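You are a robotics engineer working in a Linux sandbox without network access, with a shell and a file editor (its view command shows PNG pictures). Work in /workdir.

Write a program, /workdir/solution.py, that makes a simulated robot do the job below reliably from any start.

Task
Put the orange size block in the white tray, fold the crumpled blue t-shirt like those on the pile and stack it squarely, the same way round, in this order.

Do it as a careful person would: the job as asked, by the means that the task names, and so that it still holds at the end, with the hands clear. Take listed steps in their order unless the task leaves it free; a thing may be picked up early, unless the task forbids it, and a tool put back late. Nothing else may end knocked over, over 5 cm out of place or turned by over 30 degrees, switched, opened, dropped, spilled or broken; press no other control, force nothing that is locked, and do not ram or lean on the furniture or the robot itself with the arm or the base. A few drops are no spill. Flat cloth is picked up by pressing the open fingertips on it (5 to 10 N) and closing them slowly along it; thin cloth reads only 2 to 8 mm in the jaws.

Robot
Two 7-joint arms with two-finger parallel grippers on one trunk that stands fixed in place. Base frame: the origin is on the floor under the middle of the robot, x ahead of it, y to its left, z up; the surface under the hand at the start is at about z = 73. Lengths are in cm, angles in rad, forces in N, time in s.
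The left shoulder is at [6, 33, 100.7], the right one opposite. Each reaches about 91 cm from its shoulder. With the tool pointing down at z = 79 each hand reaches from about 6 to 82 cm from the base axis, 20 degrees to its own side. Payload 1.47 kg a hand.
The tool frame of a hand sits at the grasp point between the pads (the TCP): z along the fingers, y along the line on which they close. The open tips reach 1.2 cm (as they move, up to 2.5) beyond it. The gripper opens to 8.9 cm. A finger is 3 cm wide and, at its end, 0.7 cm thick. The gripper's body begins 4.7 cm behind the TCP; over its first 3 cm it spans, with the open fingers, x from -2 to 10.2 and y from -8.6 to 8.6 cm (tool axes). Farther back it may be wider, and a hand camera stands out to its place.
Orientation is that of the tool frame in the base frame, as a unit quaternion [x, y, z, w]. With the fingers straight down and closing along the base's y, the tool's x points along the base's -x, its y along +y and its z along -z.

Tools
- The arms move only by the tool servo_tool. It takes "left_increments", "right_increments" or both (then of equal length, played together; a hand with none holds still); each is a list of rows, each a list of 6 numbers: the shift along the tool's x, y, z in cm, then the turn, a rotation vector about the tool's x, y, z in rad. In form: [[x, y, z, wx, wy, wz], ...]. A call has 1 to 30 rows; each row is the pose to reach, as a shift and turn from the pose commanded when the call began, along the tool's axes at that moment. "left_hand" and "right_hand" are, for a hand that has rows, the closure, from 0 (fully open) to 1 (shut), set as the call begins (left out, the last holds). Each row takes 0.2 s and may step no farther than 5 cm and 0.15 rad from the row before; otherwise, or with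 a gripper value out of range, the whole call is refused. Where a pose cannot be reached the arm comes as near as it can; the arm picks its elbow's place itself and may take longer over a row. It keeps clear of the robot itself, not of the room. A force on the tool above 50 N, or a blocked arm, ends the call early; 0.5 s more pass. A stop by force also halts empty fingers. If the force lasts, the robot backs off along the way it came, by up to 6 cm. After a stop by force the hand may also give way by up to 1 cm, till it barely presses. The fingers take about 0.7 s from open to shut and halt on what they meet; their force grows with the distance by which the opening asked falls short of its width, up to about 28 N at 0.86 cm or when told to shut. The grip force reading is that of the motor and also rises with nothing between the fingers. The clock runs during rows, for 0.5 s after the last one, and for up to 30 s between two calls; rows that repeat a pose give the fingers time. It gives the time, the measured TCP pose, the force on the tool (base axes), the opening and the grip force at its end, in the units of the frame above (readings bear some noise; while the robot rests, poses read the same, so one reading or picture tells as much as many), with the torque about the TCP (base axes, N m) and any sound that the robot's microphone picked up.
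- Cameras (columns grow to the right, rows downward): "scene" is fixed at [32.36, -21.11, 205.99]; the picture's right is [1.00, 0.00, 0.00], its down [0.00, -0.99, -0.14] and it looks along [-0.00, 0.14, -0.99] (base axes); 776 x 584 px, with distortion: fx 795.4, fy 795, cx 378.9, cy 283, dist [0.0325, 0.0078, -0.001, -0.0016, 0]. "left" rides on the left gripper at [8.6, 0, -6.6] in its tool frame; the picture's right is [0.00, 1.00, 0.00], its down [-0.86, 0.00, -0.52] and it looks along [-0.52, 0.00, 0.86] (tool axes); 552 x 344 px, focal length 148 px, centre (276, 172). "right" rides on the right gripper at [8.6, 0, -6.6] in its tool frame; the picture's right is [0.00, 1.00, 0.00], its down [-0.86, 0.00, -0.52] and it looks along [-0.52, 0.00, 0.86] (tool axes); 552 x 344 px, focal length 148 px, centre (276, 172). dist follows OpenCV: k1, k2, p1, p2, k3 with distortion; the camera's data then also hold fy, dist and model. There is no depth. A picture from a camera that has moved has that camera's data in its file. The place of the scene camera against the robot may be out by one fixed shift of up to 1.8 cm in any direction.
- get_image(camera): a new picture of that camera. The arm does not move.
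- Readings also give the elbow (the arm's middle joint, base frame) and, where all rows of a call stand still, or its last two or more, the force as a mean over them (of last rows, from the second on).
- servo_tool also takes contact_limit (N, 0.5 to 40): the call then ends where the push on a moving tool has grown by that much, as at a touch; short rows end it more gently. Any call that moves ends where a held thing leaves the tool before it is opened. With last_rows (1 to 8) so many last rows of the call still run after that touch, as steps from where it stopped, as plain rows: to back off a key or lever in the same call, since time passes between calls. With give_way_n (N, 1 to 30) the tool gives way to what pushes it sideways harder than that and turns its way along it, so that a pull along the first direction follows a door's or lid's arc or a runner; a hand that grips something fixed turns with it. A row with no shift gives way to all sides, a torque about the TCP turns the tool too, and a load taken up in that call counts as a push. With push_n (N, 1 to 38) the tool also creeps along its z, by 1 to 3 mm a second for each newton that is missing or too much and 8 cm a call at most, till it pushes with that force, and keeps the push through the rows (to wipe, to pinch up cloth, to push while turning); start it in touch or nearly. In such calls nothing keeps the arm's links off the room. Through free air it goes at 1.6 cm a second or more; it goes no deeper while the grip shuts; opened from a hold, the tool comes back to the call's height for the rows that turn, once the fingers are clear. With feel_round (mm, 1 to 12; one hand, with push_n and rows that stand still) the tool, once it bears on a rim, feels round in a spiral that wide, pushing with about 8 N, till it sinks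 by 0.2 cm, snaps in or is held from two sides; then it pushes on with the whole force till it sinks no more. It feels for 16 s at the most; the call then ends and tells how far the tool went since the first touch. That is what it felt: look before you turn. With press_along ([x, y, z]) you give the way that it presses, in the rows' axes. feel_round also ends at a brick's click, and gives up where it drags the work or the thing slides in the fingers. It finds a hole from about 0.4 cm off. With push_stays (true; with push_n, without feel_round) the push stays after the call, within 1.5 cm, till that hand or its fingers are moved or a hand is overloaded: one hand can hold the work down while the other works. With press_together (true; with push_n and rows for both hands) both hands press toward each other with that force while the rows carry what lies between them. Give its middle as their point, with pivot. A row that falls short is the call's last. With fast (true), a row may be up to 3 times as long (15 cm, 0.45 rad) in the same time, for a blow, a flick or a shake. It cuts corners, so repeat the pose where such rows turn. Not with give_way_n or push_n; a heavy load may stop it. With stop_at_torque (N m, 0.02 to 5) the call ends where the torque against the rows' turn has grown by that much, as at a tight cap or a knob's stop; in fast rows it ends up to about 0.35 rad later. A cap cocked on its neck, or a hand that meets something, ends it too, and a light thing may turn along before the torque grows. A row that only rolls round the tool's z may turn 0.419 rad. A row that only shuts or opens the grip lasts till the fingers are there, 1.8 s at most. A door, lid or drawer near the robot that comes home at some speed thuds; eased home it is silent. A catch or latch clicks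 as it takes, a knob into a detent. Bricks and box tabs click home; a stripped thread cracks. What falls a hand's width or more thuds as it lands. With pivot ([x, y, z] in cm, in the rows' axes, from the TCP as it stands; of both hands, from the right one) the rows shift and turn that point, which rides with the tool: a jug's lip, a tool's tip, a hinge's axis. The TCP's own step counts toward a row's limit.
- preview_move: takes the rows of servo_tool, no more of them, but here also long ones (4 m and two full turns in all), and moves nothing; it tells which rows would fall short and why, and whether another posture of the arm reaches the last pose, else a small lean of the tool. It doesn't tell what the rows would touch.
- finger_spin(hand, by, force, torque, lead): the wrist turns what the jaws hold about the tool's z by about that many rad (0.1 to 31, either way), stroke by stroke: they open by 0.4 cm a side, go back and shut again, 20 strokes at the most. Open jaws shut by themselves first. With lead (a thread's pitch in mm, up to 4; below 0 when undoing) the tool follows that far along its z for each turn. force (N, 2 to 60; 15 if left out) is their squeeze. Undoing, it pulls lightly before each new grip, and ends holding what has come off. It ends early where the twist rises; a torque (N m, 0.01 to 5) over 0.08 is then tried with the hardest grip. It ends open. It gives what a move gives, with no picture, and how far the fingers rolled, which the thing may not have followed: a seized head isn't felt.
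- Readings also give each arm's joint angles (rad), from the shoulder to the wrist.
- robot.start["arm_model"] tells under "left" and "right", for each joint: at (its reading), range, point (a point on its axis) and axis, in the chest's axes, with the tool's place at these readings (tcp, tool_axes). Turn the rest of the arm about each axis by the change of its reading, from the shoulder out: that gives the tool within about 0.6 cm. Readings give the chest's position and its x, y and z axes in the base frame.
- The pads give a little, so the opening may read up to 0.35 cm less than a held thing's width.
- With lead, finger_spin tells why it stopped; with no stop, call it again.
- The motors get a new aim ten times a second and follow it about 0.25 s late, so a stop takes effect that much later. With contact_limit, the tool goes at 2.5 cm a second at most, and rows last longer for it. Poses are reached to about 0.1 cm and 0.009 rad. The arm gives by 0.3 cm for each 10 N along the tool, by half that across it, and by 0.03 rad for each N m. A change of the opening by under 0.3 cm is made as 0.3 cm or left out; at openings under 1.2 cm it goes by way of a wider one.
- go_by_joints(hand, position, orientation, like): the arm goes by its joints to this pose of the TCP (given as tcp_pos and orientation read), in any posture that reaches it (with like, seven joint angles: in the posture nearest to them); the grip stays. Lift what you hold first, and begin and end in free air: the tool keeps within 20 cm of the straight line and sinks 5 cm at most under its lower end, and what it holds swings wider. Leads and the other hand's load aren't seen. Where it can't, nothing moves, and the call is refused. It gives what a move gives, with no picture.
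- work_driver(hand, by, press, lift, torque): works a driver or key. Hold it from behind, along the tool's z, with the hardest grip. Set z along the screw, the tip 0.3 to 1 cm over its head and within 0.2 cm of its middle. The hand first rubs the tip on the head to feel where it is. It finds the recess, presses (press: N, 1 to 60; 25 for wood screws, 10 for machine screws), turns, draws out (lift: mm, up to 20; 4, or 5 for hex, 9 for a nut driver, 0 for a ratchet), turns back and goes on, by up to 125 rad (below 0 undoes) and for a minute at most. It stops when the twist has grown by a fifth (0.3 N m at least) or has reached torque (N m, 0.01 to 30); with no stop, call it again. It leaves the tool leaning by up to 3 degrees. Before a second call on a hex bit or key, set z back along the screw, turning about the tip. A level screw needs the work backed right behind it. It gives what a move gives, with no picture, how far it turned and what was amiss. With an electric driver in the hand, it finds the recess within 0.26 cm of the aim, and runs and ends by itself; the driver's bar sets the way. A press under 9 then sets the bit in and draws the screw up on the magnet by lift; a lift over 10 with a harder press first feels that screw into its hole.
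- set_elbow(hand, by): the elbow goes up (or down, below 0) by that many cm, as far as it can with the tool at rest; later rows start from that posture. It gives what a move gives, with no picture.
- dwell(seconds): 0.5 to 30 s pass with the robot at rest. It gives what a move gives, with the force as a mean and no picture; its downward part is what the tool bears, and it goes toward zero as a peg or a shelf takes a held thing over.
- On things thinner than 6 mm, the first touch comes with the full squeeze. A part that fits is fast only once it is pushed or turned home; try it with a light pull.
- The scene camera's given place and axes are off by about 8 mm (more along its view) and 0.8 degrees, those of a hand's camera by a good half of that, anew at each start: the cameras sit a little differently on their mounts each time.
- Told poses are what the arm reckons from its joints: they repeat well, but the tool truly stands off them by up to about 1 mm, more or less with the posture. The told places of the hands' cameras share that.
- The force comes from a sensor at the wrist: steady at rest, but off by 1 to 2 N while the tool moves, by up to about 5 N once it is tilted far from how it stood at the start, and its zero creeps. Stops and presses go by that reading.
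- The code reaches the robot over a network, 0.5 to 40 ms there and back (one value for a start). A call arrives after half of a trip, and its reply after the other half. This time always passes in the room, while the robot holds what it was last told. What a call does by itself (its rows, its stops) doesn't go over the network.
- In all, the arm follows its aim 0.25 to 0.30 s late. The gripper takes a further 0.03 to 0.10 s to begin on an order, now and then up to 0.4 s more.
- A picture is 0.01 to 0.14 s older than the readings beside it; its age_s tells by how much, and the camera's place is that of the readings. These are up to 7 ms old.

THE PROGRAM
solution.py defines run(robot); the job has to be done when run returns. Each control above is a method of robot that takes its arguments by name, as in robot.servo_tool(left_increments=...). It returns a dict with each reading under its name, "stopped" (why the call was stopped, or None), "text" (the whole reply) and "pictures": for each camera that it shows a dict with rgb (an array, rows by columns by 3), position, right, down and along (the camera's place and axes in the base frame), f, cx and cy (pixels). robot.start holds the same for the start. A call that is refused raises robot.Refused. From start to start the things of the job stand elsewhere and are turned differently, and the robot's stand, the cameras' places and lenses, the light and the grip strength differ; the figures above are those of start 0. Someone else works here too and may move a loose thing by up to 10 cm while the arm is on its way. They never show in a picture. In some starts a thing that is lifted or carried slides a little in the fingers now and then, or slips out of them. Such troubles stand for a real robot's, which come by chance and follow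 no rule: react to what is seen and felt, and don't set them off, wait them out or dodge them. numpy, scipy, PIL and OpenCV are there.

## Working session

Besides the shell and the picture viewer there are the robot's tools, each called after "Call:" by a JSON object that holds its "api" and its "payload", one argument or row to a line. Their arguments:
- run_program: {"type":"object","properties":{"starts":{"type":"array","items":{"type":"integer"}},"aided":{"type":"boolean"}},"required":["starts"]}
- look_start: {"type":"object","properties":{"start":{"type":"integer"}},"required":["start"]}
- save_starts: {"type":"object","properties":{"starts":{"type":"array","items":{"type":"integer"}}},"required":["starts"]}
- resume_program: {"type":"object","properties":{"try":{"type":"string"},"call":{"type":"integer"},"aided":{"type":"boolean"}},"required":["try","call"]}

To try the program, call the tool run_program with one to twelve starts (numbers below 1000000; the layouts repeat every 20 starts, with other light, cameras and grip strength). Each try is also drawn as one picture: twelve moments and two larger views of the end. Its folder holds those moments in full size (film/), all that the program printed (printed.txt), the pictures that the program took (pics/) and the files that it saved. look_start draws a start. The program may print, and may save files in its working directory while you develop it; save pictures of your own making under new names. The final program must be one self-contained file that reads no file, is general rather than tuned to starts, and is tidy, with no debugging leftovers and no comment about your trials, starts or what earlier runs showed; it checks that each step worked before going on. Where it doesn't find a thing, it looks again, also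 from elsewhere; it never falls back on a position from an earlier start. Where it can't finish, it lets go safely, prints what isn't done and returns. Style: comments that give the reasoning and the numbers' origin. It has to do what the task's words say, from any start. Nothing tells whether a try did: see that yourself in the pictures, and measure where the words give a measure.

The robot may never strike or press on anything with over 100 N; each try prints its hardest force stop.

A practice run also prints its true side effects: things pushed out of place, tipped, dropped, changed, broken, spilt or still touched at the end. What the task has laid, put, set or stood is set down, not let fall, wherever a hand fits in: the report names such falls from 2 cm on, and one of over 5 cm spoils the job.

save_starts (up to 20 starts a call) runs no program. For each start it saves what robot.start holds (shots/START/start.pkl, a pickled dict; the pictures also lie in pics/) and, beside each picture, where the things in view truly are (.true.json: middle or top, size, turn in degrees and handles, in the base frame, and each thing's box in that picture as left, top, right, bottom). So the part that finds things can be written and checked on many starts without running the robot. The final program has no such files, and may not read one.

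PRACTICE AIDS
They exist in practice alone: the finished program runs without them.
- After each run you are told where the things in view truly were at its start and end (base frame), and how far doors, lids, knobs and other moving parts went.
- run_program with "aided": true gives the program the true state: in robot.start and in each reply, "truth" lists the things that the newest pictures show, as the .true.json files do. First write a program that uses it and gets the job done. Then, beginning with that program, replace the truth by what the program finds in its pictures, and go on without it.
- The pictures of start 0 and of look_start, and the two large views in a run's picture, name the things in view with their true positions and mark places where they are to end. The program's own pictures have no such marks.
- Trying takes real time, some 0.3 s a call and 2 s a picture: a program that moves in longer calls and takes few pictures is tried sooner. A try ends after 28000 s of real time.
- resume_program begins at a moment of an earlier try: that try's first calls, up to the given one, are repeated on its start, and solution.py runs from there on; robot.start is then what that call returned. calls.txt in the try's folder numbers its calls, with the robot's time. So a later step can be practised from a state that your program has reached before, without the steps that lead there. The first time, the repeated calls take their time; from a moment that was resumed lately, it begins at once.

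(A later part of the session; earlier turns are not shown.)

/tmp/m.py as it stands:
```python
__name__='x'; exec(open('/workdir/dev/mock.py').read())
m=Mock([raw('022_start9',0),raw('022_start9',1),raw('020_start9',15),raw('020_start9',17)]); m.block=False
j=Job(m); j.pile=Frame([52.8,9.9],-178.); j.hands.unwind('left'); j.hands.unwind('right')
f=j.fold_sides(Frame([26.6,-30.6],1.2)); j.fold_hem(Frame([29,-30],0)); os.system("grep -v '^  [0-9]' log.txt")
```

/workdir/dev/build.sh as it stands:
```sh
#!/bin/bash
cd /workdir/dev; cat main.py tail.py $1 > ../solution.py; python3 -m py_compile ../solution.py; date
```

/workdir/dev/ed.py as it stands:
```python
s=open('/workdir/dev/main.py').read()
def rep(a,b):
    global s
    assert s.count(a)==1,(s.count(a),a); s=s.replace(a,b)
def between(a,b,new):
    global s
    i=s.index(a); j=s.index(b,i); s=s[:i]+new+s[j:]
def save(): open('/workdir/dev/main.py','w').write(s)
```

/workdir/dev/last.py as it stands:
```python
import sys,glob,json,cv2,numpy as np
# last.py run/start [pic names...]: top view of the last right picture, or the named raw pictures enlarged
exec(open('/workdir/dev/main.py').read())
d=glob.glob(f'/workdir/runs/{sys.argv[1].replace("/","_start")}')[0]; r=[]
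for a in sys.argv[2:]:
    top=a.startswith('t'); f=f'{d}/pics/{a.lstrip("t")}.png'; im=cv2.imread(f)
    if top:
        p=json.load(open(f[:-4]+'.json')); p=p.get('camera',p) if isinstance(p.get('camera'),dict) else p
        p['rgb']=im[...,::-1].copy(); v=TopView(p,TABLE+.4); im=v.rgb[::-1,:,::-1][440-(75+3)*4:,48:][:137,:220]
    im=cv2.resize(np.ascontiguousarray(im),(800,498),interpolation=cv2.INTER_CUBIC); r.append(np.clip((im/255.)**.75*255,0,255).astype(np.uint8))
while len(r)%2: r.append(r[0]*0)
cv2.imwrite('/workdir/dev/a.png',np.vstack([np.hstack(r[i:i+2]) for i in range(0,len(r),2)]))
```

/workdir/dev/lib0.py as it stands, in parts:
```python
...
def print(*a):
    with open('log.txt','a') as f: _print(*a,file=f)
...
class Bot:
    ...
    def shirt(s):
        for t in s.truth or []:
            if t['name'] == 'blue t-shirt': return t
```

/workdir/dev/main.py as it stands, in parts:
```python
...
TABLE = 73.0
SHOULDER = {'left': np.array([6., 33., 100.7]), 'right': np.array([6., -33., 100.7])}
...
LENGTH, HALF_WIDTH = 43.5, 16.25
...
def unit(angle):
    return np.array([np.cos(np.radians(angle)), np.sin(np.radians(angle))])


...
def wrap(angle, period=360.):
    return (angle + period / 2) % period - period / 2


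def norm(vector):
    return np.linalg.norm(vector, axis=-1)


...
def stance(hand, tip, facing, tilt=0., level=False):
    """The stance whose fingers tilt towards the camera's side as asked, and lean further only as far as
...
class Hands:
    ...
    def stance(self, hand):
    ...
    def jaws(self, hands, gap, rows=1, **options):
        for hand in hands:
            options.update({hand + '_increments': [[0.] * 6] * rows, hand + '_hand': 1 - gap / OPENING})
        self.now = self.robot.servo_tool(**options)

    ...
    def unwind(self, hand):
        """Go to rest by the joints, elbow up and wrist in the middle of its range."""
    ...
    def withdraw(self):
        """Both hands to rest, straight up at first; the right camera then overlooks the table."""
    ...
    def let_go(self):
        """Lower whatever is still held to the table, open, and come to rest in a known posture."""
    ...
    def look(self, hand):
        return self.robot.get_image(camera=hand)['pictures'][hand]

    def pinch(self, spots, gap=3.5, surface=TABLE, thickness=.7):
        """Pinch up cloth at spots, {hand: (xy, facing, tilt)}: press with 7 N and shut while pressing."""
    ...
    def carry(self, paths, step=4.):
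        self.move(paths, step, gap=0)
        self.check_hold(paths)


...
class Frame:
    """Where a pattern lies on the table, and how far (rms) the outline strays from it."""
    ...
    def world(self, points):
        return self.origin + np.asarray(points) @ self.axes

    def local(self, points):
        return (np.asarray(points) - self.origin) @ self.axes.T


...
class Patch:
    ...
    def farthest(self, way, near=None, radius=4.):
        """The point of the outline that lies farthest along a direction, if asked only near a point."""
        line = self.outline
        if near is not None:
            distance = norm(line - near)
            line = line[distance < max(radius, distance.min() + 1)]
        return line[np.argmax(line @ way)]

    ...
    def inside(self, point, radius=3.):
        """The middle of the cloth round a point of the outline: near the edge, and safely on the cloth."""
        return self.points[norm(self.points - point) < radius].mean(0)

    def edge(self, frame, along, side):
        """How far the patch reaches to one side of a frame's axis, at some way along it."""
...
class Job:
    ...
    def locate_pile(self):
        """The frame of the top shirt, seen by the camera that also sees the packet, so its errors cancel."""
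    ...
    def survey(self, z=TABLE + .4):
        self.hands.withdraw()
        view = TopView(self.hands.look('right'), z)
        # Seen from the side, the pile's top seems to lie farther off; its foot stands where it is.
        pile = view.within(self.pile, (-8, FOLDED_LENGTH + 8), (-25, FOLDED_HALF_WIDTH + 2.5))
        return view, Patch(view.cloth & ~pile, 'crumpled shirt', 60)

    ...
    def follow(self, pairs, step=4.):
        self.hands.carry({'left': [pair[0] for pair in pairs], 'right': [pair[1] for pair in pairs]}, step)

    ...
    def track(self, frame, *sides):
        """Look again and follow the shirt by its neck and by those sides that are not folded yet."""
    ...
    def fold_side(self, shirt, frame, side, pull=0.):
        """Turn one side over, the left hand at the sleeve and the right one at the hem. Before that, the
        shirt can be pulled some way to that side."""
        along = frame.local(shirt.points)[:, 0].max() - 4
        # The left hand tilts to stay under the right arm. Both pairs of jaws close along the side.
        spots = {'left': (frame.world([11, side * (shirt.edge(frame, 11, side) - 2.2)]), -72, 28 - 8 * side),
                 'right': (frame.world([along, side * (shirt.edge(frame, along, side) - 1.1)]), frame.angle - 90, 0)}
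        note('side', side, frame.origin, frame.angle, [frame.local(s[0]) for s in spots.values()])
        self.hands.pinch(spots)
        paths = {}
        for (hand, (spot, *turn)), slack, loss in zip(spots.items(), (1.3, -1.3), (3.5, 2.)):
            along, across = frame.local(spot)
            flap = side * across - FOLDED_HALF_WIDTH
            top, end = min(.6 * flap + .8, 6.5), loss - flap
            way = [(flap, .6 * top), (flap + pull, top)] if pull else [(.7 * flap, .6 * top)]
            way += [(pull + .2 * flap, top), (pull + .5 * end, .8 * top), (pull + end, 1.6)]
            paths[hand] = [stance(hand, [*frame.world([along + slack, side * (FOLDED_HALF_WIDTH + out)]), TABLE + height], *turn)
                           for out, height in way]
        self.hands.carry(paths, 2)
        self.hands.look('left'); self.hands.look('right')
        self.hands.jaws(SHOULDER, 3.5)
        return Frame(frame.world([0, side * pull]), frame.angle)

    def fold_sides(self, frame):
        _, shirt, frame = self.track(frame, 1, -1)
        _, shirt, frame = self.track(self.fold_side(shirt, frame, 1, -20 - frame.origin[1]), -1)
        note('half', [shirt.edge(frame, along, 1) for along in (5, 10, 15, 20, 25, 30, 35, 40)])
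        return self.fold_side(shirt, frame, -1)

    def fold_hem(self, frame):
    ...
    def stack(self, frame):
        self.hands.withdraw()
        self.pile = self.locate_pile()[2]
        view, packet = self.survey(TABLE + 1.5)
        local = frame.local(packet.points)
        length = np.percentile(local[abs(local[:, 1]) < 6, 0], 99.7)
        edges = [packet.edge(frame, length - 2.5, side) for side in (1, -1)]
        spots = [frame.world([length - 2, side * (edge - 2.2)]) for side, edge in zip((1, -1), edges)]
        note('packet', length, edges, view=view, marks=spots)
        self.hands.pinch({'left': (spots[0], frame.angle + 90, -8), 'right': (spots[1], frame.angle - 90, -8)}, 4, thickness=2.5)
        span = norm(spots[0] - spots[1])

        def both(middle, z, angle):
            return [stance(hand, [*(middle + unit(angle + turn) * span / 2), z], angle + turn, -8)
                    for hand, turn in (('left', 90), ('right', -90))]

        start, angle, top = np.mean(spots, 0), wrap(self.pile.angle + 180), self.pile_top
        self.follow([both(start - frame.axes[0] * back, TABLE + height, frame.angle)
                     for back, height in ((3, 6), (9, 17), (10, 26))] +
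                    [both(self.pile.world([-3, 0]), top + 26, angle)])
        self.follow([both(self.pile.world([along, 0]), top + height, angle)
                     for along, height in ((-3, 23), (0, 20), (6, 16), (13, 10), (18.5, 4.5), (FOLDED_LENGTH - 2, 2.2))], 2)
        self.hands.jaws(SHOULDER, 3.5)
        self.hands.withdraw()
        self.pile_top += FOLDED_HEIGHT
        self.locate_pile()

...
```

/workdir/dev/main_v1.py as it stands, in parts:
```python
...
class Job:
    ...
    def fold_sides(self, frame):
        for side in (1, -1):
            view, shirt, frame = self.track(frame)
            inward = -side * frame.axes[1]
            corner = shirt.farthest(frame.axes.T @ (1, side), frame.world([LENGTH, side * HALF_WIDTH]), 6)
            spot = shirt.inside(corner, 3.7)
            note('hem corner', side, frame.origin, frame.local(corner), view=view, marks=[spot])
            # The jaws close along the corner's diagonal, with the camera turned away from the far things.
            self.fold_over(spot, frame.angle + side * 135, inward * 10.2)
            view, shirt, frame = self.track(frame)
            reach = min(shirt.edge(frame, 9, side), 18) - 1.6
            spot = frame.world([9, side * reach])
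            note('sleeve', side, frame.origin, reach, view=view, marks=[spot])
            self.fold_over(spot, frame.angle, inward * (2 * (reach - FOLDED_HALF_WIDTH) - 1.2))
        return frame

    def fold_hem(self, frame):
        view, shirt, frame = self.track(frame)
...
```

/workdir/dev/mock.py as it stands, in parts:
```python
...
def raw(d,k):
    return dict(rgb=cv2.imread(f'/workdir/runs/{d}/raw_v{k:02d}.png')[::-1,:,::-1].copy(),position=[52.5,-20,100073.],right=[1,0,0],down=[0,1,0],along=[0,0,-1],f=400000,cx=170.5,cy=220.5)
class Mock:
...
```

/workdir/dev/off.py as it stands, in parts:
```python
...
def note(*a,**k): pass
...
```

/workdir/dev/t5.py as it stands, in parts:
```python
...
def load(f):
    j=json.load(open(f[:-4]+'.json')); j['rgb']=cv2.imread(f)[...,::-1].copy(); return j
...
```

```bash
cd /workdir; d=$(ls -d runs/* | tail -1); cut -c1-260 $d/log.txt | grep -v push_n; python3 dev/zoom.py 3 1.3 023/9:1-3
```

```text
    truth {'own_corners': [[69.5, -14.7, 73.7], [70.5, -45.2, 73.4], [40.2, -47.0, 73.1], [39.8, -14.3, 73.9]], 'neck': [27.6, -30.5, 73.2], 'lies_open': 0.94, 'top_z': 76.7}
## v00 t=0 call=1 real=1 track [26.6, -30.6] 0.55 0.23
##  t=0 call=1 real=1 side 1 [26.6, -30.6] 0.55 [[11.0, 17.6], [40.8, 15.2]]
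  2 235.6 servo n=14 L [37.25, -11.91, 76.31] F=[0.1, -0.1, 0.8] g=3.48 j=[-1.4, -0.7, 2.3, 2.1, 1.3, 0.5, -1.3] R [67.38, -14.79, 76.38] F=[0.2, -0.2, -0.5] g=3.48 j=[0.4, 0.8, -0.1, 1.4, 0.1, 0.9, 1.8] 
  6 243.9 servo n=17 L [38.37, -14.26, 76.99] F=[0.3, 0.6, 2.4] g=0.43 j=[-1.4, -0.7, 2.3, 2.0, 1.3, 0.6, -1.2] R [65.79, -13.94, 76.67] F=[0.0, 0.0, 0.7] g=0.32 j=[0.4, 0.8, -0.1, 1.5, 0.1, 0.9, 1.8] 
  9 245.1 servo n=1 L [38.34, -14.23, 76.91] F=[0.4, 0.2, 1.2] g=3.52 j=[-1.4, -0.7, 2.3, 2.0, 1.3, 0.6, -1.2] R [65.79, -13.93, 76.56] F=[0.6, -0.1, 0.4] g=3.52 j=[0.4, 0.8, -0.1, 1.5, 0.1, 0.9, 1.8] 
  10 248.6 servo n=14 L [38.0, 27.94, 103.67] F=[0.2, 0.0, 0.5] g=3.52 j=[-0.8, -0.7, 0.7, 2.3, 0.4, 1.5, -0.4] R [52.09, -31.02, 113.07] F=[0.5, -0.2, -0.4] g=3.52 j=[0.2, -0.0, -0.1, 1.6, -0.0, 1.6, 0.0] 
    truth {'own_corners': [[67.2, -13.3, 74.7], [70.8, -34.6, 73.6], [37.2, -44.0, 73.1], [40.7, -16.2, 75.2]], 'neck': [29.1, -18.9, 73.2], 'lies_open': 0.72, 'top_z': 77.2}
## v01 t=249 call=11 real=83 track [28.4, -19.4] -0.75 0.59
##  t=249 call=11 real=83 half [9.14, 7.44, 8.83, 9.08, 10.14, 9.22, 8.27, 7.16]
##  t=249 call=11 real=83 side -1 [28.4, -19.4] -0.75 [[11.0, -22.4], [39.3, -14.8]]
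  12 253.2 servo n=19 L [39.08, -40.57, 76.33] F=[0.4, -0.5, 0.4] g=3.52 j=[-1.6, -1.3, 2.4, 1.0, 1.3, 0.6, -0.8] R [67.33, -34.87, 76.08] F=[0.7, 0.0, -0.6] g=3.52 j=[0.1, 0.8, -0.2, 1.6, 0.2, 0.8, 1.4] 
  16 261.2 servo n=14 L [40.11, -18.2, 76.88] F=[1.4, -1.1, 1.3] g=0.32 j=[-1.5, -0.8, 2.4, 1.9, 1.8, 0.5, -1.7] R [66.17, -25.95, 76.62] F=[-0.8, 0.3, 0.7] g=0.36 j=[0.3, 0.7, -0.2, 1.6, 0.2, 0.8, 1.6] 
  19 262.4 servo n=1 L [40.08, -18.15, 76.83] F=[0.0, -0.3, 1.1] g=3.52 j=[-1.5, -0.8, 2.4, 2.0, 1.8, 0.5, -1.7] R [66.16, -25.96, 76.61] F=[0.2, 0.4, 0.5] g=3.44 j=[0.3, 0.7, -0.2, 1.6, 0.2, 0.8, 1.6] 
  20 266.0 servo n=15 L [37.94, 28.08, 103.46] F=[0.4, -0.1, 1.1] g=3.52 j=[-0.7, -0.7, 0.6, 2.3, 0.4, 1.4, -0.4] R [52.0, -31.2, 112.92] F=[0.4, -0.1, -0.4] g=3.48 j=[0.2, -0.0, -0.1, 1.6, -0.0, 1.6, -0.0] 
    truth {'own_corners': [[67.4, -13.6, 74.7], [69.6, -26.4, 74.5], [38.3, -21.5, 74.1], [41.6, -15.1, 74.8]], 'neck': [29.6, -19.5, 73.2], 'lies_open': 0.43, 'top_z': 77.2}
## v02 t=266 call=21 real=158 track [28.9, -19.3] -8.52 0.32
##  t=266 call=21 real=158 strip [28.9, -19.3] [[9.00, 8.30, 8.90, 8.50, 9.00, 8.60, 7.70, 6.70], [7.50, 7.70, 7.80, 8.30, 8.00, 7.90, 7.10, 6.80]]
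  22 269.8 servo n=15 L [68.26, -15.57, 76.39] F=[-0.1, -0.1, 1.3] g=3.52 j=[-2.1, -1.3, 2.5, 1.0, 0.9, 0.7, -0.3] R [69.12, -23.68, 76.41] F=[0.2, 0.5, 1.4] g=3.48 j=[0.2, 0.8, -0.2, 1.5, 0.4, 0.9, 1.4] 
  25 276.7 servo n=17 L [34.26, -14.63, 78.04] F=[1.3, -1.0, 2.8] g=0.53 j=[-1.2, -0.7, 2.3, 2.2, 1.0, 0.2, -0.2] R [35.07, -22.89, 78.39] F=[0.1, 0.2, 0.8] g=0.55 j=[0.4, -0.2, -0.2, 2.9, 0.4, 0.4, 1.5] 
  26 278.1 servo n=1 L [34.24, -14.61, 77.99] F=[0.0, -0.1, 1.3] g=3.48 j=[-1.2, -0.7, 2.3, 2.2, 1.0, 0.2, -0.2] R [35.05, -22.88, 78.35] F=[-0.2, -0.1, 0.4] g=3.48 j=[0.4, -0.2, -0.1, 2.9, 0.4, 0.4, 1.5] 
  27 281.9 servo n=15 L [38.03, 28.01, 103.51] F=[0.2, -0.1, 0.3] g=3.52 j=[-0.5, -0.6, 0.5, 2.3, 0.3, 1.4, -0.3] R [52.17, -31.02, 112.92] F=[0.3, 0.0, -0.1] g=3.48 j=[0.5, -0.0, -0.4, 1.6, -0.0, 1.6, 0.0] 
    truth {'own_corners': [[30.9, -14.1, 75.0], [31.0, -25.0, 75.5], [37.2, -21.9, 73.9], [39.5, -14.7, 75.0]], 'neck': [28.5, -20.6, 73.2], 'lies_open': 0.24, 'top_z': 78.8}
## v03 t=282 call=28 real=384 packet
END t=282 real=384
```

View /workdir/dev/a.png

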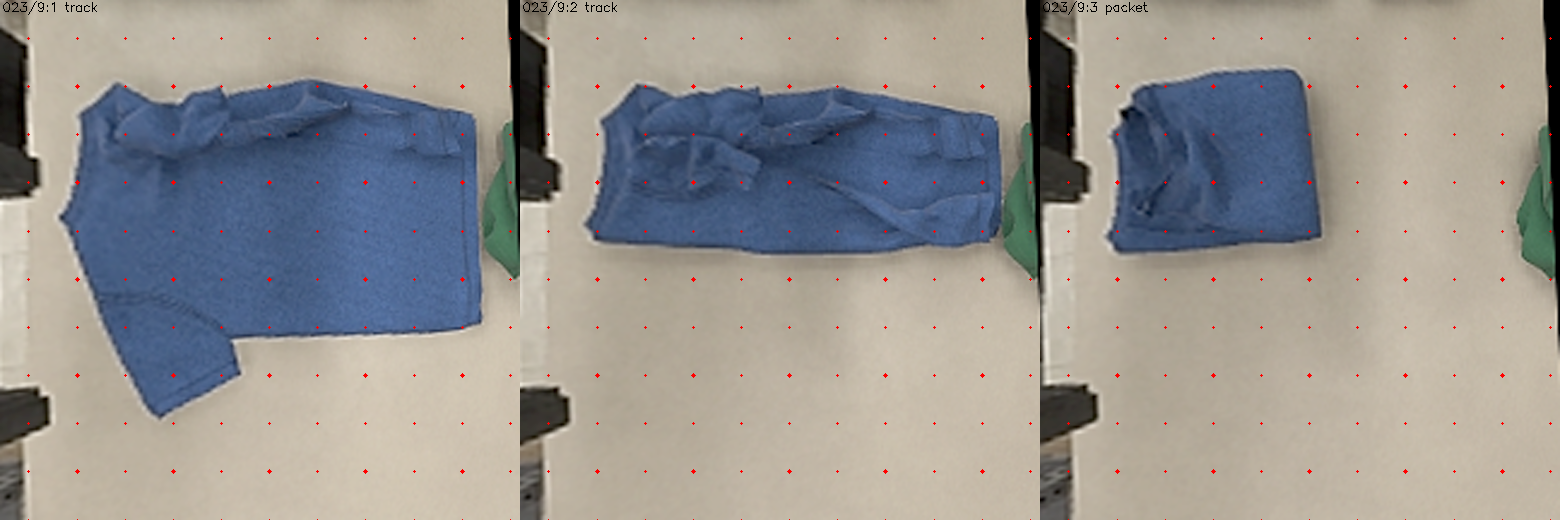

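```bash
cd /workdir/dev; cat > /tmp/p.py <<'E'
exec(open('/workdir/dev/ed.py').read())
between("        along = frame.local(shirt.points)[:, 0].max() - 4","        self.hands.carry(paths, 2)",'''        corner = shirt.farthest(frame.axes.T @ (1, side), frame.world([LENGTH, side * HALF_WIDTH]), 6)
        tip = shirt.farthest(frame.axes.T @ (-.15, side))
        # The left hand tilts to stay under the right arm. The right jaws close along the corner's diagonal.
        spots = {'left': (shirt.inside(tip, 3.5), -72, 28 - 8 * side),
                 'right': (shirt.inside(corner, 3.7), frame.angle + side * 135, 0)}
        note('side', side, frame.origin, frame.angle, [frame.local(s[0]) for s in spots.values()])
        self.hands.pinch(spots)
        hem = frame.local(spots['right'][0])[0]
        ways = {'left': (11, [(22, 4), (22 + pull, 6), (14 + pull, 6), (8 + pull, 4.5), (5 + pull, 1.8)]),
                'right': (hem, [(14, 2), (13.5 + pull, 3), (11 + pull, 3.3), (8.5 + pull, 2.8), (6.8 + pull, 1.4)])}
        paths = {hand: [stance(hand, [*frame.world([along, side * across]), TABLE + height], *spots[hand][1:])
                        for across, height in way[0 if pull else 2:]] for hand, (along, way) in ways.items()}
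''')
rep("        self.hands.look('left'); self.hands.look('right')\n","")
rep("spots = [frame.world([length - 2, side * (edge - 2.2)])","spots = [frame.world([length - 2, side * (edge - 2.8)])")
save()
E
python3 /tmp/p.py; cat > e8.py <<'E'
def _entry(robot):
    job = Job(robot); job.pile = Frame([52.8, 9.9], -178.)
    job.stack(job.fold_hem(job.fold_sides(Frame([26.6, -30.6], 1.2))))
    job.hands.withdraw()
E
./build.sh e8.py; python3 /tmp/m.py
```

```text
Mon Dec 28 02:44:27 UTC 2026
## v00 t=0 call=0 real=0 track [26.6, -30.6] 0.55 0.23
##  t=0 call=0 real=0 side 1 [26.6, -30.6] 0.55 [[13.9, 18.8], [42.4, 14.2]]
## v01 t=0 call=0 real=1 track [27.4, -19.4] 1.09 0.23
##  t=0 call=0 real=1 half [6.94, 7.09, 6.99, 7.20, 7.56, 7.96, 8.37, 8.52]
##  t=0 call=0 real=1 side -1 [27.4, -19.4] 1.09 [[11.7, -22.9], [42.3, -13.9]]
## v02 t=0 call=0 real=2 track [29.2, -30.2] 1.45 0.23
##  t=0 call=0 real=2 strip [29.2, -30.2] [[9.10, 10.10, 10.60, 11.30, 11.80, 11.70, 10.60, 9.30], [8.90, 9.20, 9.30, 9.20, 9.20, 8.70, 7.70, 5.90]]
```

Call:
{"api": "resume_program", "payload": {
  "try": "020_start9",
  "call": 98,
  "aided": true
}}

```text
start 9: the program ran to its end; ended at 247 s after 6 calls; force stops 0; side effects: team tee is still touched; picture: runs/024_start9/film.png
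truly, at the start (base frame, cm): orange size block middle [35.9, 9.2, 78.6], turned -85.0 degrees; team tee tray top [60.3, 10.2, 73.4], turned -90.0 degrees; blue t-shirt middle [47.7, -33.7, 76.2], its own corners (two of the hem, then the upper outer ends) [[56.2, -32.3, 73.2], [48.5, -34.2, 73.1], [42.9, -23.9, 73.1], [53.4, -41.1, 73.1]], the middle of its top edge [38.7, -31.0, 73.2], 20% lying open; folded blue t-shirt middle [40.6, 9.8, 76.1], turned -88.0 degrees; folded blue t-shirt middle [40.5, 9.0, 74.0], turned -90.0 degrees; white tray middle [60.3, 10.2, 74.1], turned -90.0 degrees
truly, at the end (base frame, cm): orange size block middle [59.0, 10.9, 74.8], turned -92.0 degrees; team tee tray top [60.0, 10.2, 73.4], turned -90.0 degrees; blue t-shirt middle [48.6, -26.7, 73.5], its own corners (two of the hem, then the upper outer ends) [[68.3, -12.2, 75.0], [71.1, -41.2, 73.6], [41.3, -46.5, 73.1], [41.4, -10.7, 73.8]], the middle of its top edge [28.3, -26.9, 73.2], 93% lying open; folded blue t-shirt middle [40.6, 9.8, 76.1], turned -88.0 degrees; folded blue t-shirt middle [40.5, 9.0, 74.0], turned -90.0 degrees; green shorts middle [81.9, -21.3, 76.5], its own corners (two of the hem, then the upper outer ends) [[77.1, -20.0, 73.1], [77.7, -31.9, 73.1], [88.7, -33.0, 73.5], [90.9, -18.1, 73.2]], the middle of its top edge [84.1, -28.8, 73.1], 17% lying open; white tray middle [60.0, 10.2, 74.1], turned -90.0 degrees
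```

```bash
cd /workdir; d=$(ls -d runs/* | tail -1); cut -c1-260 $d/log.txt | grep -v push_n; python3 dev/zoom.py 2 1.5 024/9:1,2,4,5
```

```text
    truth {'own_corners': [[69.5, -14.7, 73.7], [70.5, -45.2, 73.4], [40.2, -47.0, 73.1], [39.8, -14.3, 73.9]], 'neck': [27.6, -30.5, 73.2], 'lies_open': 0.94, 'top_z': 76.7}
## v00 t=0 call=1 real=1 track [26.5, -30.5] 0.52 0.23
##  t=0 call=1 real=1 side 1 [26.5, -30.5] 0.52 [[14.4, 18.9], [42.4, 14.2]]
  2 236.7 servo n=20 L [40.58, -10.55, 76.36] F=[0.1, -0.2, 0.6] g=3.48 j=[-1.5, -0.7, 2.4, 2.1, 1.3, 0.5, -1.3] R [68.89, -15.8, 76.45] F=[0.2, 0.2, -1.0] g=3.48 j=[0.1, 0.9, 0.2, 1.4, -0.2, 0.9, -2.0] 
  6 246.5 servo n=22 L [36.91, -3.95, 80.03] F=[0.0, -0.5, 0.4] g=0.0 j=[-1.3, -0.4, 2.2, 2.4, 1.2, 0.4, -1.3] R [68.7, -12.72, 77.41] F=[0.2, 0.0, -0.2] g=0.32 j=[0.2, 0.9, 0.2, 1.3, -0.2, 1.0, -2.0] STOP stopped in row 7 (left hand): the held thing left the 
Traceback (most recent call last):
  File "solution.py", line 822, in run
    try: _entry(_Spy(robot))
         ~~~~~~^^^^^^^^^^^^^
  File "solution.py", line 828, in _entry
    job.stack(job.fold_hem(job.fold_sides(Frame([26.6, -30.6], 1.2))))
                           ~~~~~~~~~~~~~~^^^^^^^^^^^^^^^^^^^^^^^^^^^
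  File "solution.py", line 709, in fold_sides
    _, shirt, frame = self.track(self.fold_side(shirt, frame, 1, -20 - frame.origin[1]), -1)
                                 ~~~~~~~~~~~~~~^^^^^^^^^^^^^^^^^^^^^^^^^^^^^^^^^^^^^^^^
  File "solution.py", line 703, in fold_side
    self.hands.carry(paths, 2)
    ~~~~~~~~~~~~~~~~^^^^^^^^^^
  File "solution.py", line 212, in carry
    self.move(paths, step, gap=0)
    ~~~~~~~~~^^^^^^^^^^^^^^^^^^^^
  File "solution.py", line 137, in move
    raise Setback(self.now['stopped'])
<run_path>.Setback: stopped in row 7 (left hand): the held thing left the tool; the commanded pose is now the measured one

END t=246 real=204[ WARN:0@0.007] global loadsave.cpp:275 findDecoder imread_('/workdir/runs/024_start9/raw_v01.png'): can't open/read file: check file path/integrity
[ WARN:0@0.007] global loadsave.cpp:275 findDecoder imread_('/workdir/runs/024_start9/raw_v02.png'): can't open/read file: check file path/integrity
[ WARN:0@0.007] global loadsave.cpp:275 findDecoder imread_('/workdir/runs/024_start9/raw_v04.png'): can't open/read file: check file path/integrity
[ WARN:0@0.007] global loadsave.cpp:275 findDecoder imread_('/workdir/runs/024_start9/raw_v05.png'): can't open/read file: check file path/integrity
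Traceback (most recent call last):
  File "/workdir/dev/zoom.py", line 19, in <module>
    cv2.imwrite('/workdir/dev/a.png',np.vstack([np.hstack(r[i:i+cols]) for i in range(0,len(r),cols)]))
                                     ~~~~~~~~~^^^^^^^^^^^^^^^^^^^^^^^^^^^^^^^^^^^^^^^^^^^^^^^^^^^^^^^^
ValueError: need at least one array to concatenate
```

View /workdir/dev/a.png

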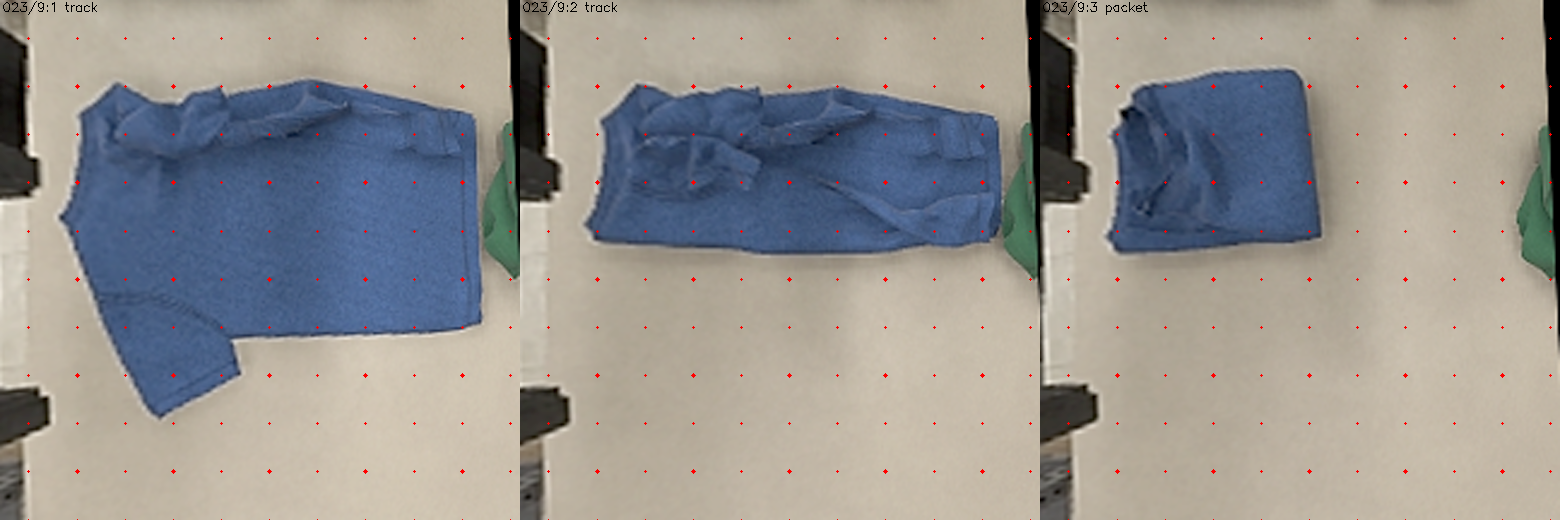

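```bash
cd /workdir/dev; cat > e9.py <<'E'
def tuck(job, shirt, frame, side, pull, top):
    h = job.hands
    hem = frame.local(shirt.points)[:, 0].max() - 2.4
    spots = {'left': (frame.world([4.7, side * 9.6]), -40, 30), 'right': (frame.world([hem, side * 9.6]), frame.angle, 0)}
    h.pinch(spots)
    way = [(-2, 3), (pull - top + 1.5, top), (pull - top + 2.5, top), (pull - 9, 9), (pull - 4, 4.5), (pull - 1.5, 2.5), (pull, 1.4)]
    paths = {hand: [stance(hand, [*(spot + side * out * frame.axes[1]), TABLE + z], *turn) for out, z in way] for hand, (spot, *turn) in spots.items()}
    h.carry({k: p[:3] for k, p in paths.items()}, 2.5); h.look('left'); h.look('right'); h.look('scene')
    h.carry({k: p[3:] for k, p in paths.items()}, 2); h.look('left'); h.look('right')
    h.jaws(SHOULDER, 3.5)
    return Frame(frame.world([0, side * pull]), frame.angle)
def _entry(robot):
    job = Job(robot); job.pile = Frame([52.8, 9.9], -178.); h = job.hands
    try:
        _, shirt, frame = job.track(Frame([26.6, -30.6], 1.2), 1, -1)
        _, shirt, frame = job.track(tuck(job, shirt, frame, 1, 10, 18), -1)
        note('half', [shirt.edge(frame, along, 1) for along in (5, 10, 15, 20, 25, 30, 35, 40)])
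        _, shirt, frame = job.track(tuck(job, shirt, frame, -1, 0, 17))
        edges = np.array([[shirt.edge(frame, along, side) for along in (5, 10, 15, 20, 25, 30, 35, 40)] for side in (1, -1)])
        note('strip', edges.round(1).tolist())
        spots = [frame.world([23.2, side * (shirt.edge(frame, 23, side) - 2.4)]) for side in (1, -1)]
        h.pinch({'left': (spots[0], frame.angle + 90, -8), 'right': (spots[1], frame.angle - 90, -8)}, 4, thickness=1.5)
        span = norm(spots[0] - spots[1])
        def both(middle, z, angle):
            return [stance(hand, [*(middle + unit(angle + turn) * span / 2), z], angle + turn, -8) for hand, turn in (('left', 90), ('right', -90))]
        start, angle, top = np.mean(spots, 0), wrap(job.pile.angle + 180), job.pile_top
        pile = Frame(job.pile.world([22.9, 0]), angle)
        job.follow([both(start, TABLE + 26, frame.angle), both(pile.world([0, 0]), top + 25, angle)], 3)
        h.look('left'); h.look('right')
        job.follow([both(pile.world([along, 0]), top + height, angle) for along, height in ((0, 21.5), (3, 19), (10, 13), (17, 6.5), (21, 3), (22, 2))], 2)
        h.jaws(SHOULDER, 3.5); h.withdraw(); job.pile_top += 2.1; job.locate_pile()
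    except Setback as e: note('SETBACK', e); h.let_go(); note('end', view=job.survey()[0])
    h.withdraw()
E
./build.sh e9.py;  cat > /tmp/m.py <<'E'
__name__='x'; exec(open('/workdir/dev/mock.py').read()); exec(open('/workdir/dev/e9.py').read())
m=Mock([raw('022_start9',0),raw('022_start9',1),raw('023_start9',2),raw('020_start9',17)]); m.block=False
h=Hands(m); h.unwind('left'); h.unwind('right'); m.start=dict(m.start,**m.now)
_entry(m); os.system("grep -v '^  [0-9]' log.txt")
E
python3 /tmp/m.py
```

```text
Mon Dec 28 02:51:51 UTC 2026
## v00 t=0 call=0 real=0 track [26.6, -30.6] 0.55 0.23
## v01 t=0 call=0 real=1 track [27.4, -19.4] 1.09 0.23
##  t=0 call=0 real=1 half [6.94, 7.09, 6.99, 7.39, 7.56, 7.97, 8.37, 8.52]
## v02 t=0 call=0 real=1 track [28.9, -19.3] -8.52 0.32
##  t=0 call=0 real=1 strip [[8.80, 7.80, 8.40, 7.80, 8.20, 7.60, 6.50, 5.40], [7.70, 8.00, 8.30, 8.90, 8.80, 8.90, 8.20, 8.10]]
## v03 t=0 call=0 real=2 pile [49.8, 7.0] 178.21 1.12
```

```bash
cd /workdir/dev; python3 -c "
import pickle;s=pickle.load(open('/workdir/shots/1/start.pkl','rb'));print(s['arm_model']['right']['range'],s['arm_model']['left']['range'])"; sed -i "s/side \* 9.6\]), frame.angle, 0)}/side * 9.6]), frame.angle + 163, 0)}/" e9.py; ./build.sh e9.py; python3 /tmp/m.py
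```

```text
[[-3.05433, 3.05433], [-2.02458, 2.05949], [-3.05433, 3.05433], [-0.05236, 3.15905], [-3.05433, 3.05433], [-1.65806, 3.10669], [-3.05433, 3.05433]] [[-3.05433, 3.05433], [-2.02458, 2.05949], [-3.05433, 3.05433], [-0.05236, 3.15905], [-3.05433, 3.05433], [-1.65806, 3.10669], [-3.05433, 3.05433]]
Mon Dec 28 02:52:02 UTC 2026
## v00 t=0 call=0 real=0 track [26.6, -30.6] 0.55 0.23
## v01 t=0 call=0 real=1 track [27.4, -19.4] 1.09 0.23
##  t=0 call=0 real=1 half [6.94, 7.09, 6.99, 7.39, 7.56, 7.97, 8.37, 8.52]
## v02 t=0 call=0 real=2 track [28.9, -19.3] -8.52 0.32
##  t=0 call=0 real=2 strip [[8.80, 7.80, 8.40, 7.80, 8.20, 7.60, 6.50, 5.40], [7.70, 8.00, 8.30, 8.90, 8.80, 8.90, 8.20, 8.10]]
## v03 t=0 call=0 real=3 pile [49.8, 7.0] 178.21 1.12
```

Call:
{"api": "resume_program", "payload": {
  "try": "020_start9",
  "call": 98,
  "aided": true
}}

```text
start 9: the program ran to its end; ended at 316 s after 41 calls; force stops 0; side effects: none; picture: runs/025_start9/film.png
truly, at the start (base frame, cm): orange size block middle [35.9, 9.2, 78.6], turned -85.0 degrees; team tee tray top [60.3, 10.2, 73.4], turned -90.0 degrees; blue t-shirt middle [47.7, -33.7, 76.2], its own corners (two of the hem, then the upper outer ends) [[56.2, -32.3, 73.2], [48.5, -34.2, 73.1], [42.9, -23.9, 73.1], [53.4, -41.1, 73.1]], the middle of its top edge [38.7, -31.0, 73.2], 20% lying open; folded blue t-shirt middle [40.6, 9.8, 76.1], turned -88.0 degrees; folded blue t-shirt middle [40.5, 9.0, 74.0], turned -90.0 degrees; white tray middle [60.3, 10.2, 74.1], turned -90.0 degrees
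truly, at the end (base frame, cm): orange size block middle [59.0, 10.9, 74.8], turned -92.0 degrees; team tee tray top [60.0, 10.2, 73.4], turned -90.0 degrees; blue t-shirt middle [43.5, 9.0, 77.8], its own corners (two of the hem, then the upper outer ends) [[37.0, 18.5, 77.7], [38.8, -3.2, 73.1], [34.5, 3.2, 77.9], [36.8, 16.1, 78.1]], the middle of its top edge [31.4, 7.7, 77.3], 37% lying open; folded blue t-shirt middle [40.6, 9.8, 76.1], turned -88.0 degrees; folded blue t-shirt middle [40.5, 9.0, 74.0], turned -90.0 degrees; white tray middle [60.0, 10.2, 74.1], turned -90.0 degrees
```

```bash
cd /workdir; d=$(ls -d runs/* | tail -1); cut -c1-260 $d/log.txt | grep -v "n=3 push_n"; ls $d/pics | grep png | tr '\n' ' '; python3 dev/zoom.py 3 1.3 025/9:1-3
```

```text
    truth {'own_corners': [[69.5, -14.7, 73.7], [70.5, -45.2, 73.4], [40.2, -47.0, 73.1], [39.8, -14.3, 73.9]], 'neck': [27.6, -30.5, 73.2], 'lies_open': 0.94, 'top_z': 76.7}
## v00 t=0 call=1 real=1 track [26.5, -30.5] 0.52 0.23
  2 238.4 servo n=23 L [30.32, -20.03, 76.22] F=[0.4, -0.1, 1.2] g=3.48 j=[0.8, 0.6, 0.3, 2.0, -1.4, 0.4, 1.7] R [68.97, -20.38, 76.4] F=[0.0, 0.2, -0.8] g=3.48 j=[0.1, 0.8, 0.2, 1.4, -0.2, 0.9, -2.6] 
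  5 246.4 servo n=2 push_n L [30.66, -20.41, 76.01] F=[0.0, 0.0, 7.8] g=0.43 j=[0.8, 0.6, 0.3, 2.0, -1.4, 0.3, 1.7] R [69.23, -20.34, 75.74] F=[-0.8, -0.8, 7.0] g=0.29 j=[0.1, 0.9, 0.2, 1.4, -0.2, 0.9, -2.6] 
  6 249.7 servo n=10 L [30.35, -25.47, 93.19] F=[0.9, -0.1, 0.4] g=0.29 j=[0.7, 0.4, 0.6, 1.9, -0.8, 0.6, 1.1] R [68.84, -25.94, 92.96] F=[-0.2, 0.0, -0.5] g=0.29 j=[-0.0, 0.6, 0.2, 1.3, -0.1, 1.2, -2.7] 
  10 252.9 servo n=13 L [30.08, -10.18, 77.17] F=[1.1, -0.7, 0.6] g=0.29 j=[0.7, 0.4, 0.3, 2.3, -1.7, 0.2, 1.9] R [68.78, -10.64, 76.89] F=[-0.3, -0.2, -0.1] g=0.29 j=[0.2, 0.9, 0.2, 1.2, -0.2, 1.0, -2.4] 
  13 254.9 servo n=1 L [30.06, -10.16, 77.16] F=[0.6, -0.2, 0.5] g=3.48 j=[0.7, 0.4, 0.3, 2.3, -1.7, 0.2, 1.9] R [68.77, -10.69, 76.89] F=[0.4, 0.2, 0.0] g=3.48 j=[0.2, 0.9, 0.2, 1.2, -0.2, 1.0, -2.4] 
  14 260.0 servo n=23 L [37.97, 27.96, 103.63] F=[0.8, -0.3, 0.6] g=3.48 j=[0.5, -0.6, -0.2, 2.3, -0.1, 1.3, 0.1] R [51.87, -31.07, 112.86] F=[0.1, 0.1, 0.1] g=3.48 j=[0.2, -0.0, -0.1, 1.6, -0.0, 1.6, -0.0] 
    truth {'own_corners': [[69.1, -12.9, 73.2], [71.2, -33.9, 73.6], [38.2, -44.3, 73.2], [37.3, -17.9, 74.0]], 'neck': [28.1, -19.9, 73.2], 'lies_open': 0.81, 'top_z': 75.4}
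## v01 t=260 call=15 real=216 track [27.1, -20.0] 1.21 0.15
##  t=260 call=15 real=216 half [11.50, 11.16, 11.29, 11.44, 11.33, 11.23, 10.87, 10.53]
  16 265.4 servo n=23 L [30.9, -28.69, 76.37] F=[1.0, -0.6, 0.8] g=3.48 j=[1.2, 0.7, 0.0, 1.7, -0.9, 0.3, 1.3] R [69.39, -28.8, 76.13] F=[-0.1, 0.2, -0.3] g=3.48 j=[-0.0, 0.8, 0.1, 1.5, -0.1, 0.9, -2.7] 
  18 272.3 servo n=2 push_n L [31.47, -29.07, 76.04] F=[0.4, 1.4, 8.5] g=0.29 j=[1.2, 0.8, 0.0, 1.7, -0.9, 0.3, 1.3] R [69.61, -28.7, 75.73] F=[0.0, 0.9, 7.0] g=0.36 j=[-0.0, 0.8, 0.1, 1.5, -0.1, 0.9, -2.7] 
  19 275.1 servo n=11 L [30.56, -14.24, 92.23] F=[1.2, 0.4, 0.5] g=0.24 j=[1.0, 0.0, 0.2, 2.3, -0.6, 0.4, 0.9] R [68.99, -14.22, 91.81] F=[-0.5, -0.6, -0.5] g=0.32 j=[0.2, 0.7, 0.2, 1.2, -0.1, 1.3, -2.5] 
  23 278.5 servo n=12 L [31.05, -28.67, 77.24] F=[0.8, -0.1, 0.4] g=0.24 j=[1.1, 0.7, 0.1, 1.7, -0.9, 0.3, 1.3] R [69.31, -28.69, 76.98] F=[-0.1, 0.3, 0.0] g=0.32 j=[-0.0, 0.8, 0.1, 1.5, -0.1, 0.9, -2.7] 
  26 279.4 servo n=1 L [31.04, -28.66, 77.24] F=[0.4, -0.3, 0.4] g=3.44 j=[1.1, 0.7, 0.1, 1.7, -0.9, 0.3, 1.3] R [69.32, -28.7, 76.98] F=[0.3, 0.1, -0.1] g=3.52 j=[-0.0, 0.8, 0.1, 1.5, -0.1, 0.9, -2.7] 
  27 284.6 servo n=23 L [38.27, 27.99, 103.45] F=[0.4, -0.9, 0.7] g=3.44 j=[0.4, -0.5, -0.2, 2.3, -0.1, 1.3, 0.1] R [52.09, -31.22, 113.01] F=[0.4, 0.1, 0.0] g=3.52 j=[0.1, -0.0, -0.1, 1.6, 0.0, 1.6, -0.0] 
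    truth {'own_corners': [[68.8, -13.3, 73.1], [70.7, -25.3, 73.9], [35.7, -25.0, 73.6], [37.5, -19.1, 73.7]], 'neck': [27.9, -21.1, 73.2], 'lies_open': 0.6, 'top_z': 76.1}
## v02 t=285 call=28 real=387 track [26.8, -20.9] 0.19 0.13
##  t=285 call=28 real=387 strip [[11.90, 11.80, 11.70, 11.90, 11.50, 11.40, 11.30, 11.20], [10.10, 11.20, 10.30, 8.60, 8.70, 9.30, 9.70, 10.30]]
  29 288.5 servo n=16 L [49.7, -10.92, 77.1] F=[-0.1, -0.2, 0.1] g=3.96 j=[0.7, 0.7, 0.1, 1.7, 0.1, 0.7, 2.3] R [50.04, -27.11, 77.14] F=[0.0, 0.3, 0.3] g=4.04 j=[0.1, 0.3, -0.0, 2.3, 0.3, 0.5, 1.4] 
  32 296.6 servo n=2 push_n L [49.85, -11.33, 76.0] F=[0.4, 0.2, 6.9] g=0.68 j=[0.7, 0.7, 0.1, 1.7, 0.1, 0.6, 2.3] R [50.23, -26.97, 76.1] F=[0.0, -1.3, 7.0] g=0.53 j=[0.1, 0.3, -0.0, 2.3, 0.3, 0.5, 1.4] 
  33 301.5 servo n=21 L [29.66, 17.22, 104.51] F=[0.7, 0.0, 0.5] g=0.65 j=[0.5, -0.7, -0.0, 2.5, 0.1, 1.4, 2.1] R [30.29, 1.0, 104.72] F=[-0.2, 0.0, -0.1] g=0.48 j=[0.4, -0.3, 0.5, 2.1, 0.3, 1.2, 2.3] 
  36 305.7 servo n=18 L [51.61, 18.1, 81.83] F=[-0.1, -0.1, 0.4] g=0.6 j=[0.5, 0.2, -0.2, 2.2, 0.3, 0.7, 1.7] R [52.29, 1.8, 81.94] F=[-0.3, 0.1, 0.1] g=0.48 j=[0.3, 0.5, 0.3, 1.8, -0.1, 0.7, 2.2] 
  37 307.0 servo n=1 L [51.54, 18.12, 81.83] F=[0.4, 0.1, 0.5] g=3.52 j=[0.5, 0.2, -0.2, 2.2, 0.3, 0.7, 1.7] R [52.3, 1.71, 81.92] F=[-0.1, 0.0, 0.1] g=3.48 j=[0.3, 0.5, 0.3, 1.9, -0.1, 0.7, 2.2] 
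  38 310.9 servo n=16 L [37.99, 27.91, 103.46] F=[0.4, 0.2, 0.8] g=3.52 j=[0.6, -0.6, -0.3, 2.3, -0.2, 1.4, 0.2] R [51.95, -31.13, 112.95] F=[0.2, 0.1, -0.1] g=3.48 j=[-0.1, -0.0, 0.2, 1.6, 0.0, 1.6, -0.0] 
  39 313.4 servo n=10 R [36.62, 9.56, 109.36] F=[0.0, -0.1, 0.4] g=3.48 j=[0.4, 0.2, 0.7, 1.5, -0.1, 1.5, 1.0] 
    truth {'own_corners': [[37.0, 18.5, 77.7], [38.8, -3.2, 73.1], [34.5, 3.2, 77.9], [36.8, 16.1, 78.1]], 'neck': [31.4, 7.7, 77.3], 'lies_open': 0.37, 'top_z': 80.5}
## v03 t=313 call=40 real=710 pile [30.8, 8.4] 1.56 1.79
  41 316.3 servo n=11 R [52.12, -31.08, 112.89] F=[0.2, -0.4, 0.0] g=3.48 j=[-0.1, -0.0, 0.2, 1.6, 0.0, 1.6, -0.0] 
END t=316 real=713
127_right.png 128_right.png 135_left.png 136_right.png 137_scene.png 139_left.png 140_right.png 143_right.png 149_left.png 150_right.png 151_scene.png 153_left.png 154_right.png 157_right.png 164_left.png 165_right.png 171_right.png 
```

View /workdir/dev/a.png

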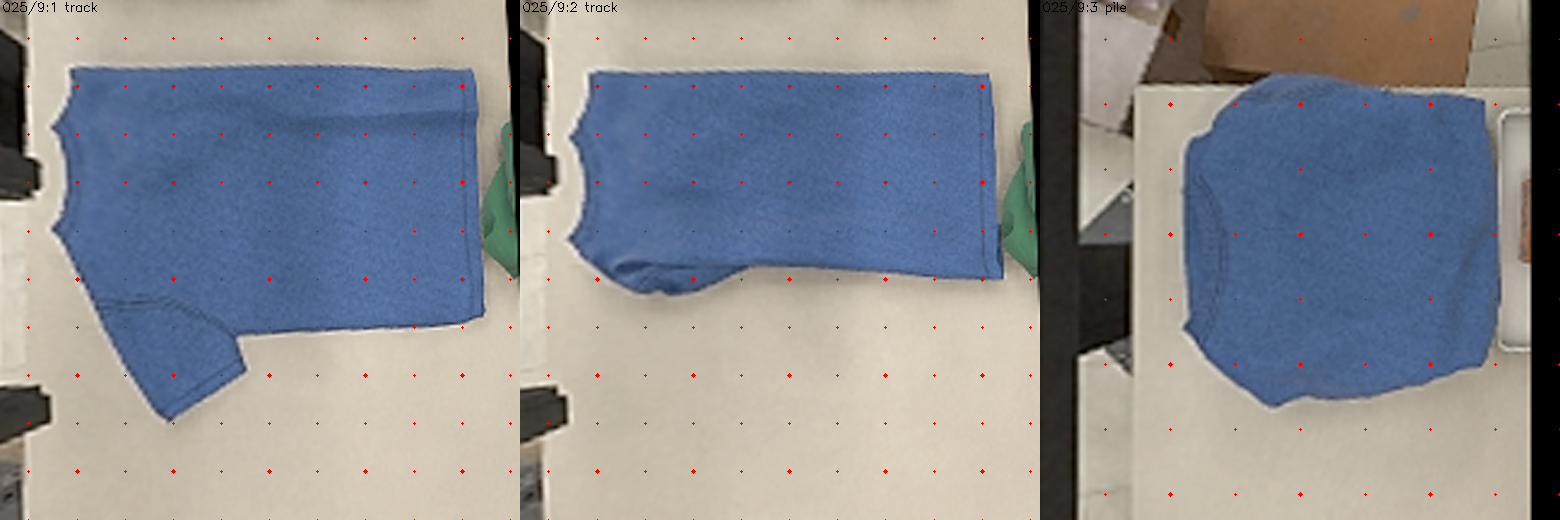

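```bash
cd /workdir; python3 dev/last.py 025/9 135_left 139_left 149_left 153_left 164_left 165_right; python3 - <<'E'
import cv2,glob
print(sorted(glob.glob('/workdir/runs/025_start9/film/*')))
E
```

```text
['/workdir/runs/025_start9/film/00_232s.png', '/workdir/runs/025_start9/film/01_246s.png', '/workdir/runs/025_start9/film/02_246s.png', '/workdir/runs/025_start9/film/03_250s.png', '/workdir/runs/025_start9/film/04_265s.png', '/workdir/runs/025_start9/film/05_265s.png', '/workdir/runs/025_start9/film/06_275s.png', '/workdir/runs/025_start9/film/07_275s.png', '/workdir/runs/025_start9/film/08_290s.png', '/workdir/runs/025_start9/film/09_306s.png', '/workdir/runs/025_start9/film/10_306s.png', '/workdir/runs/025_start9/film/11_316s.png']
```

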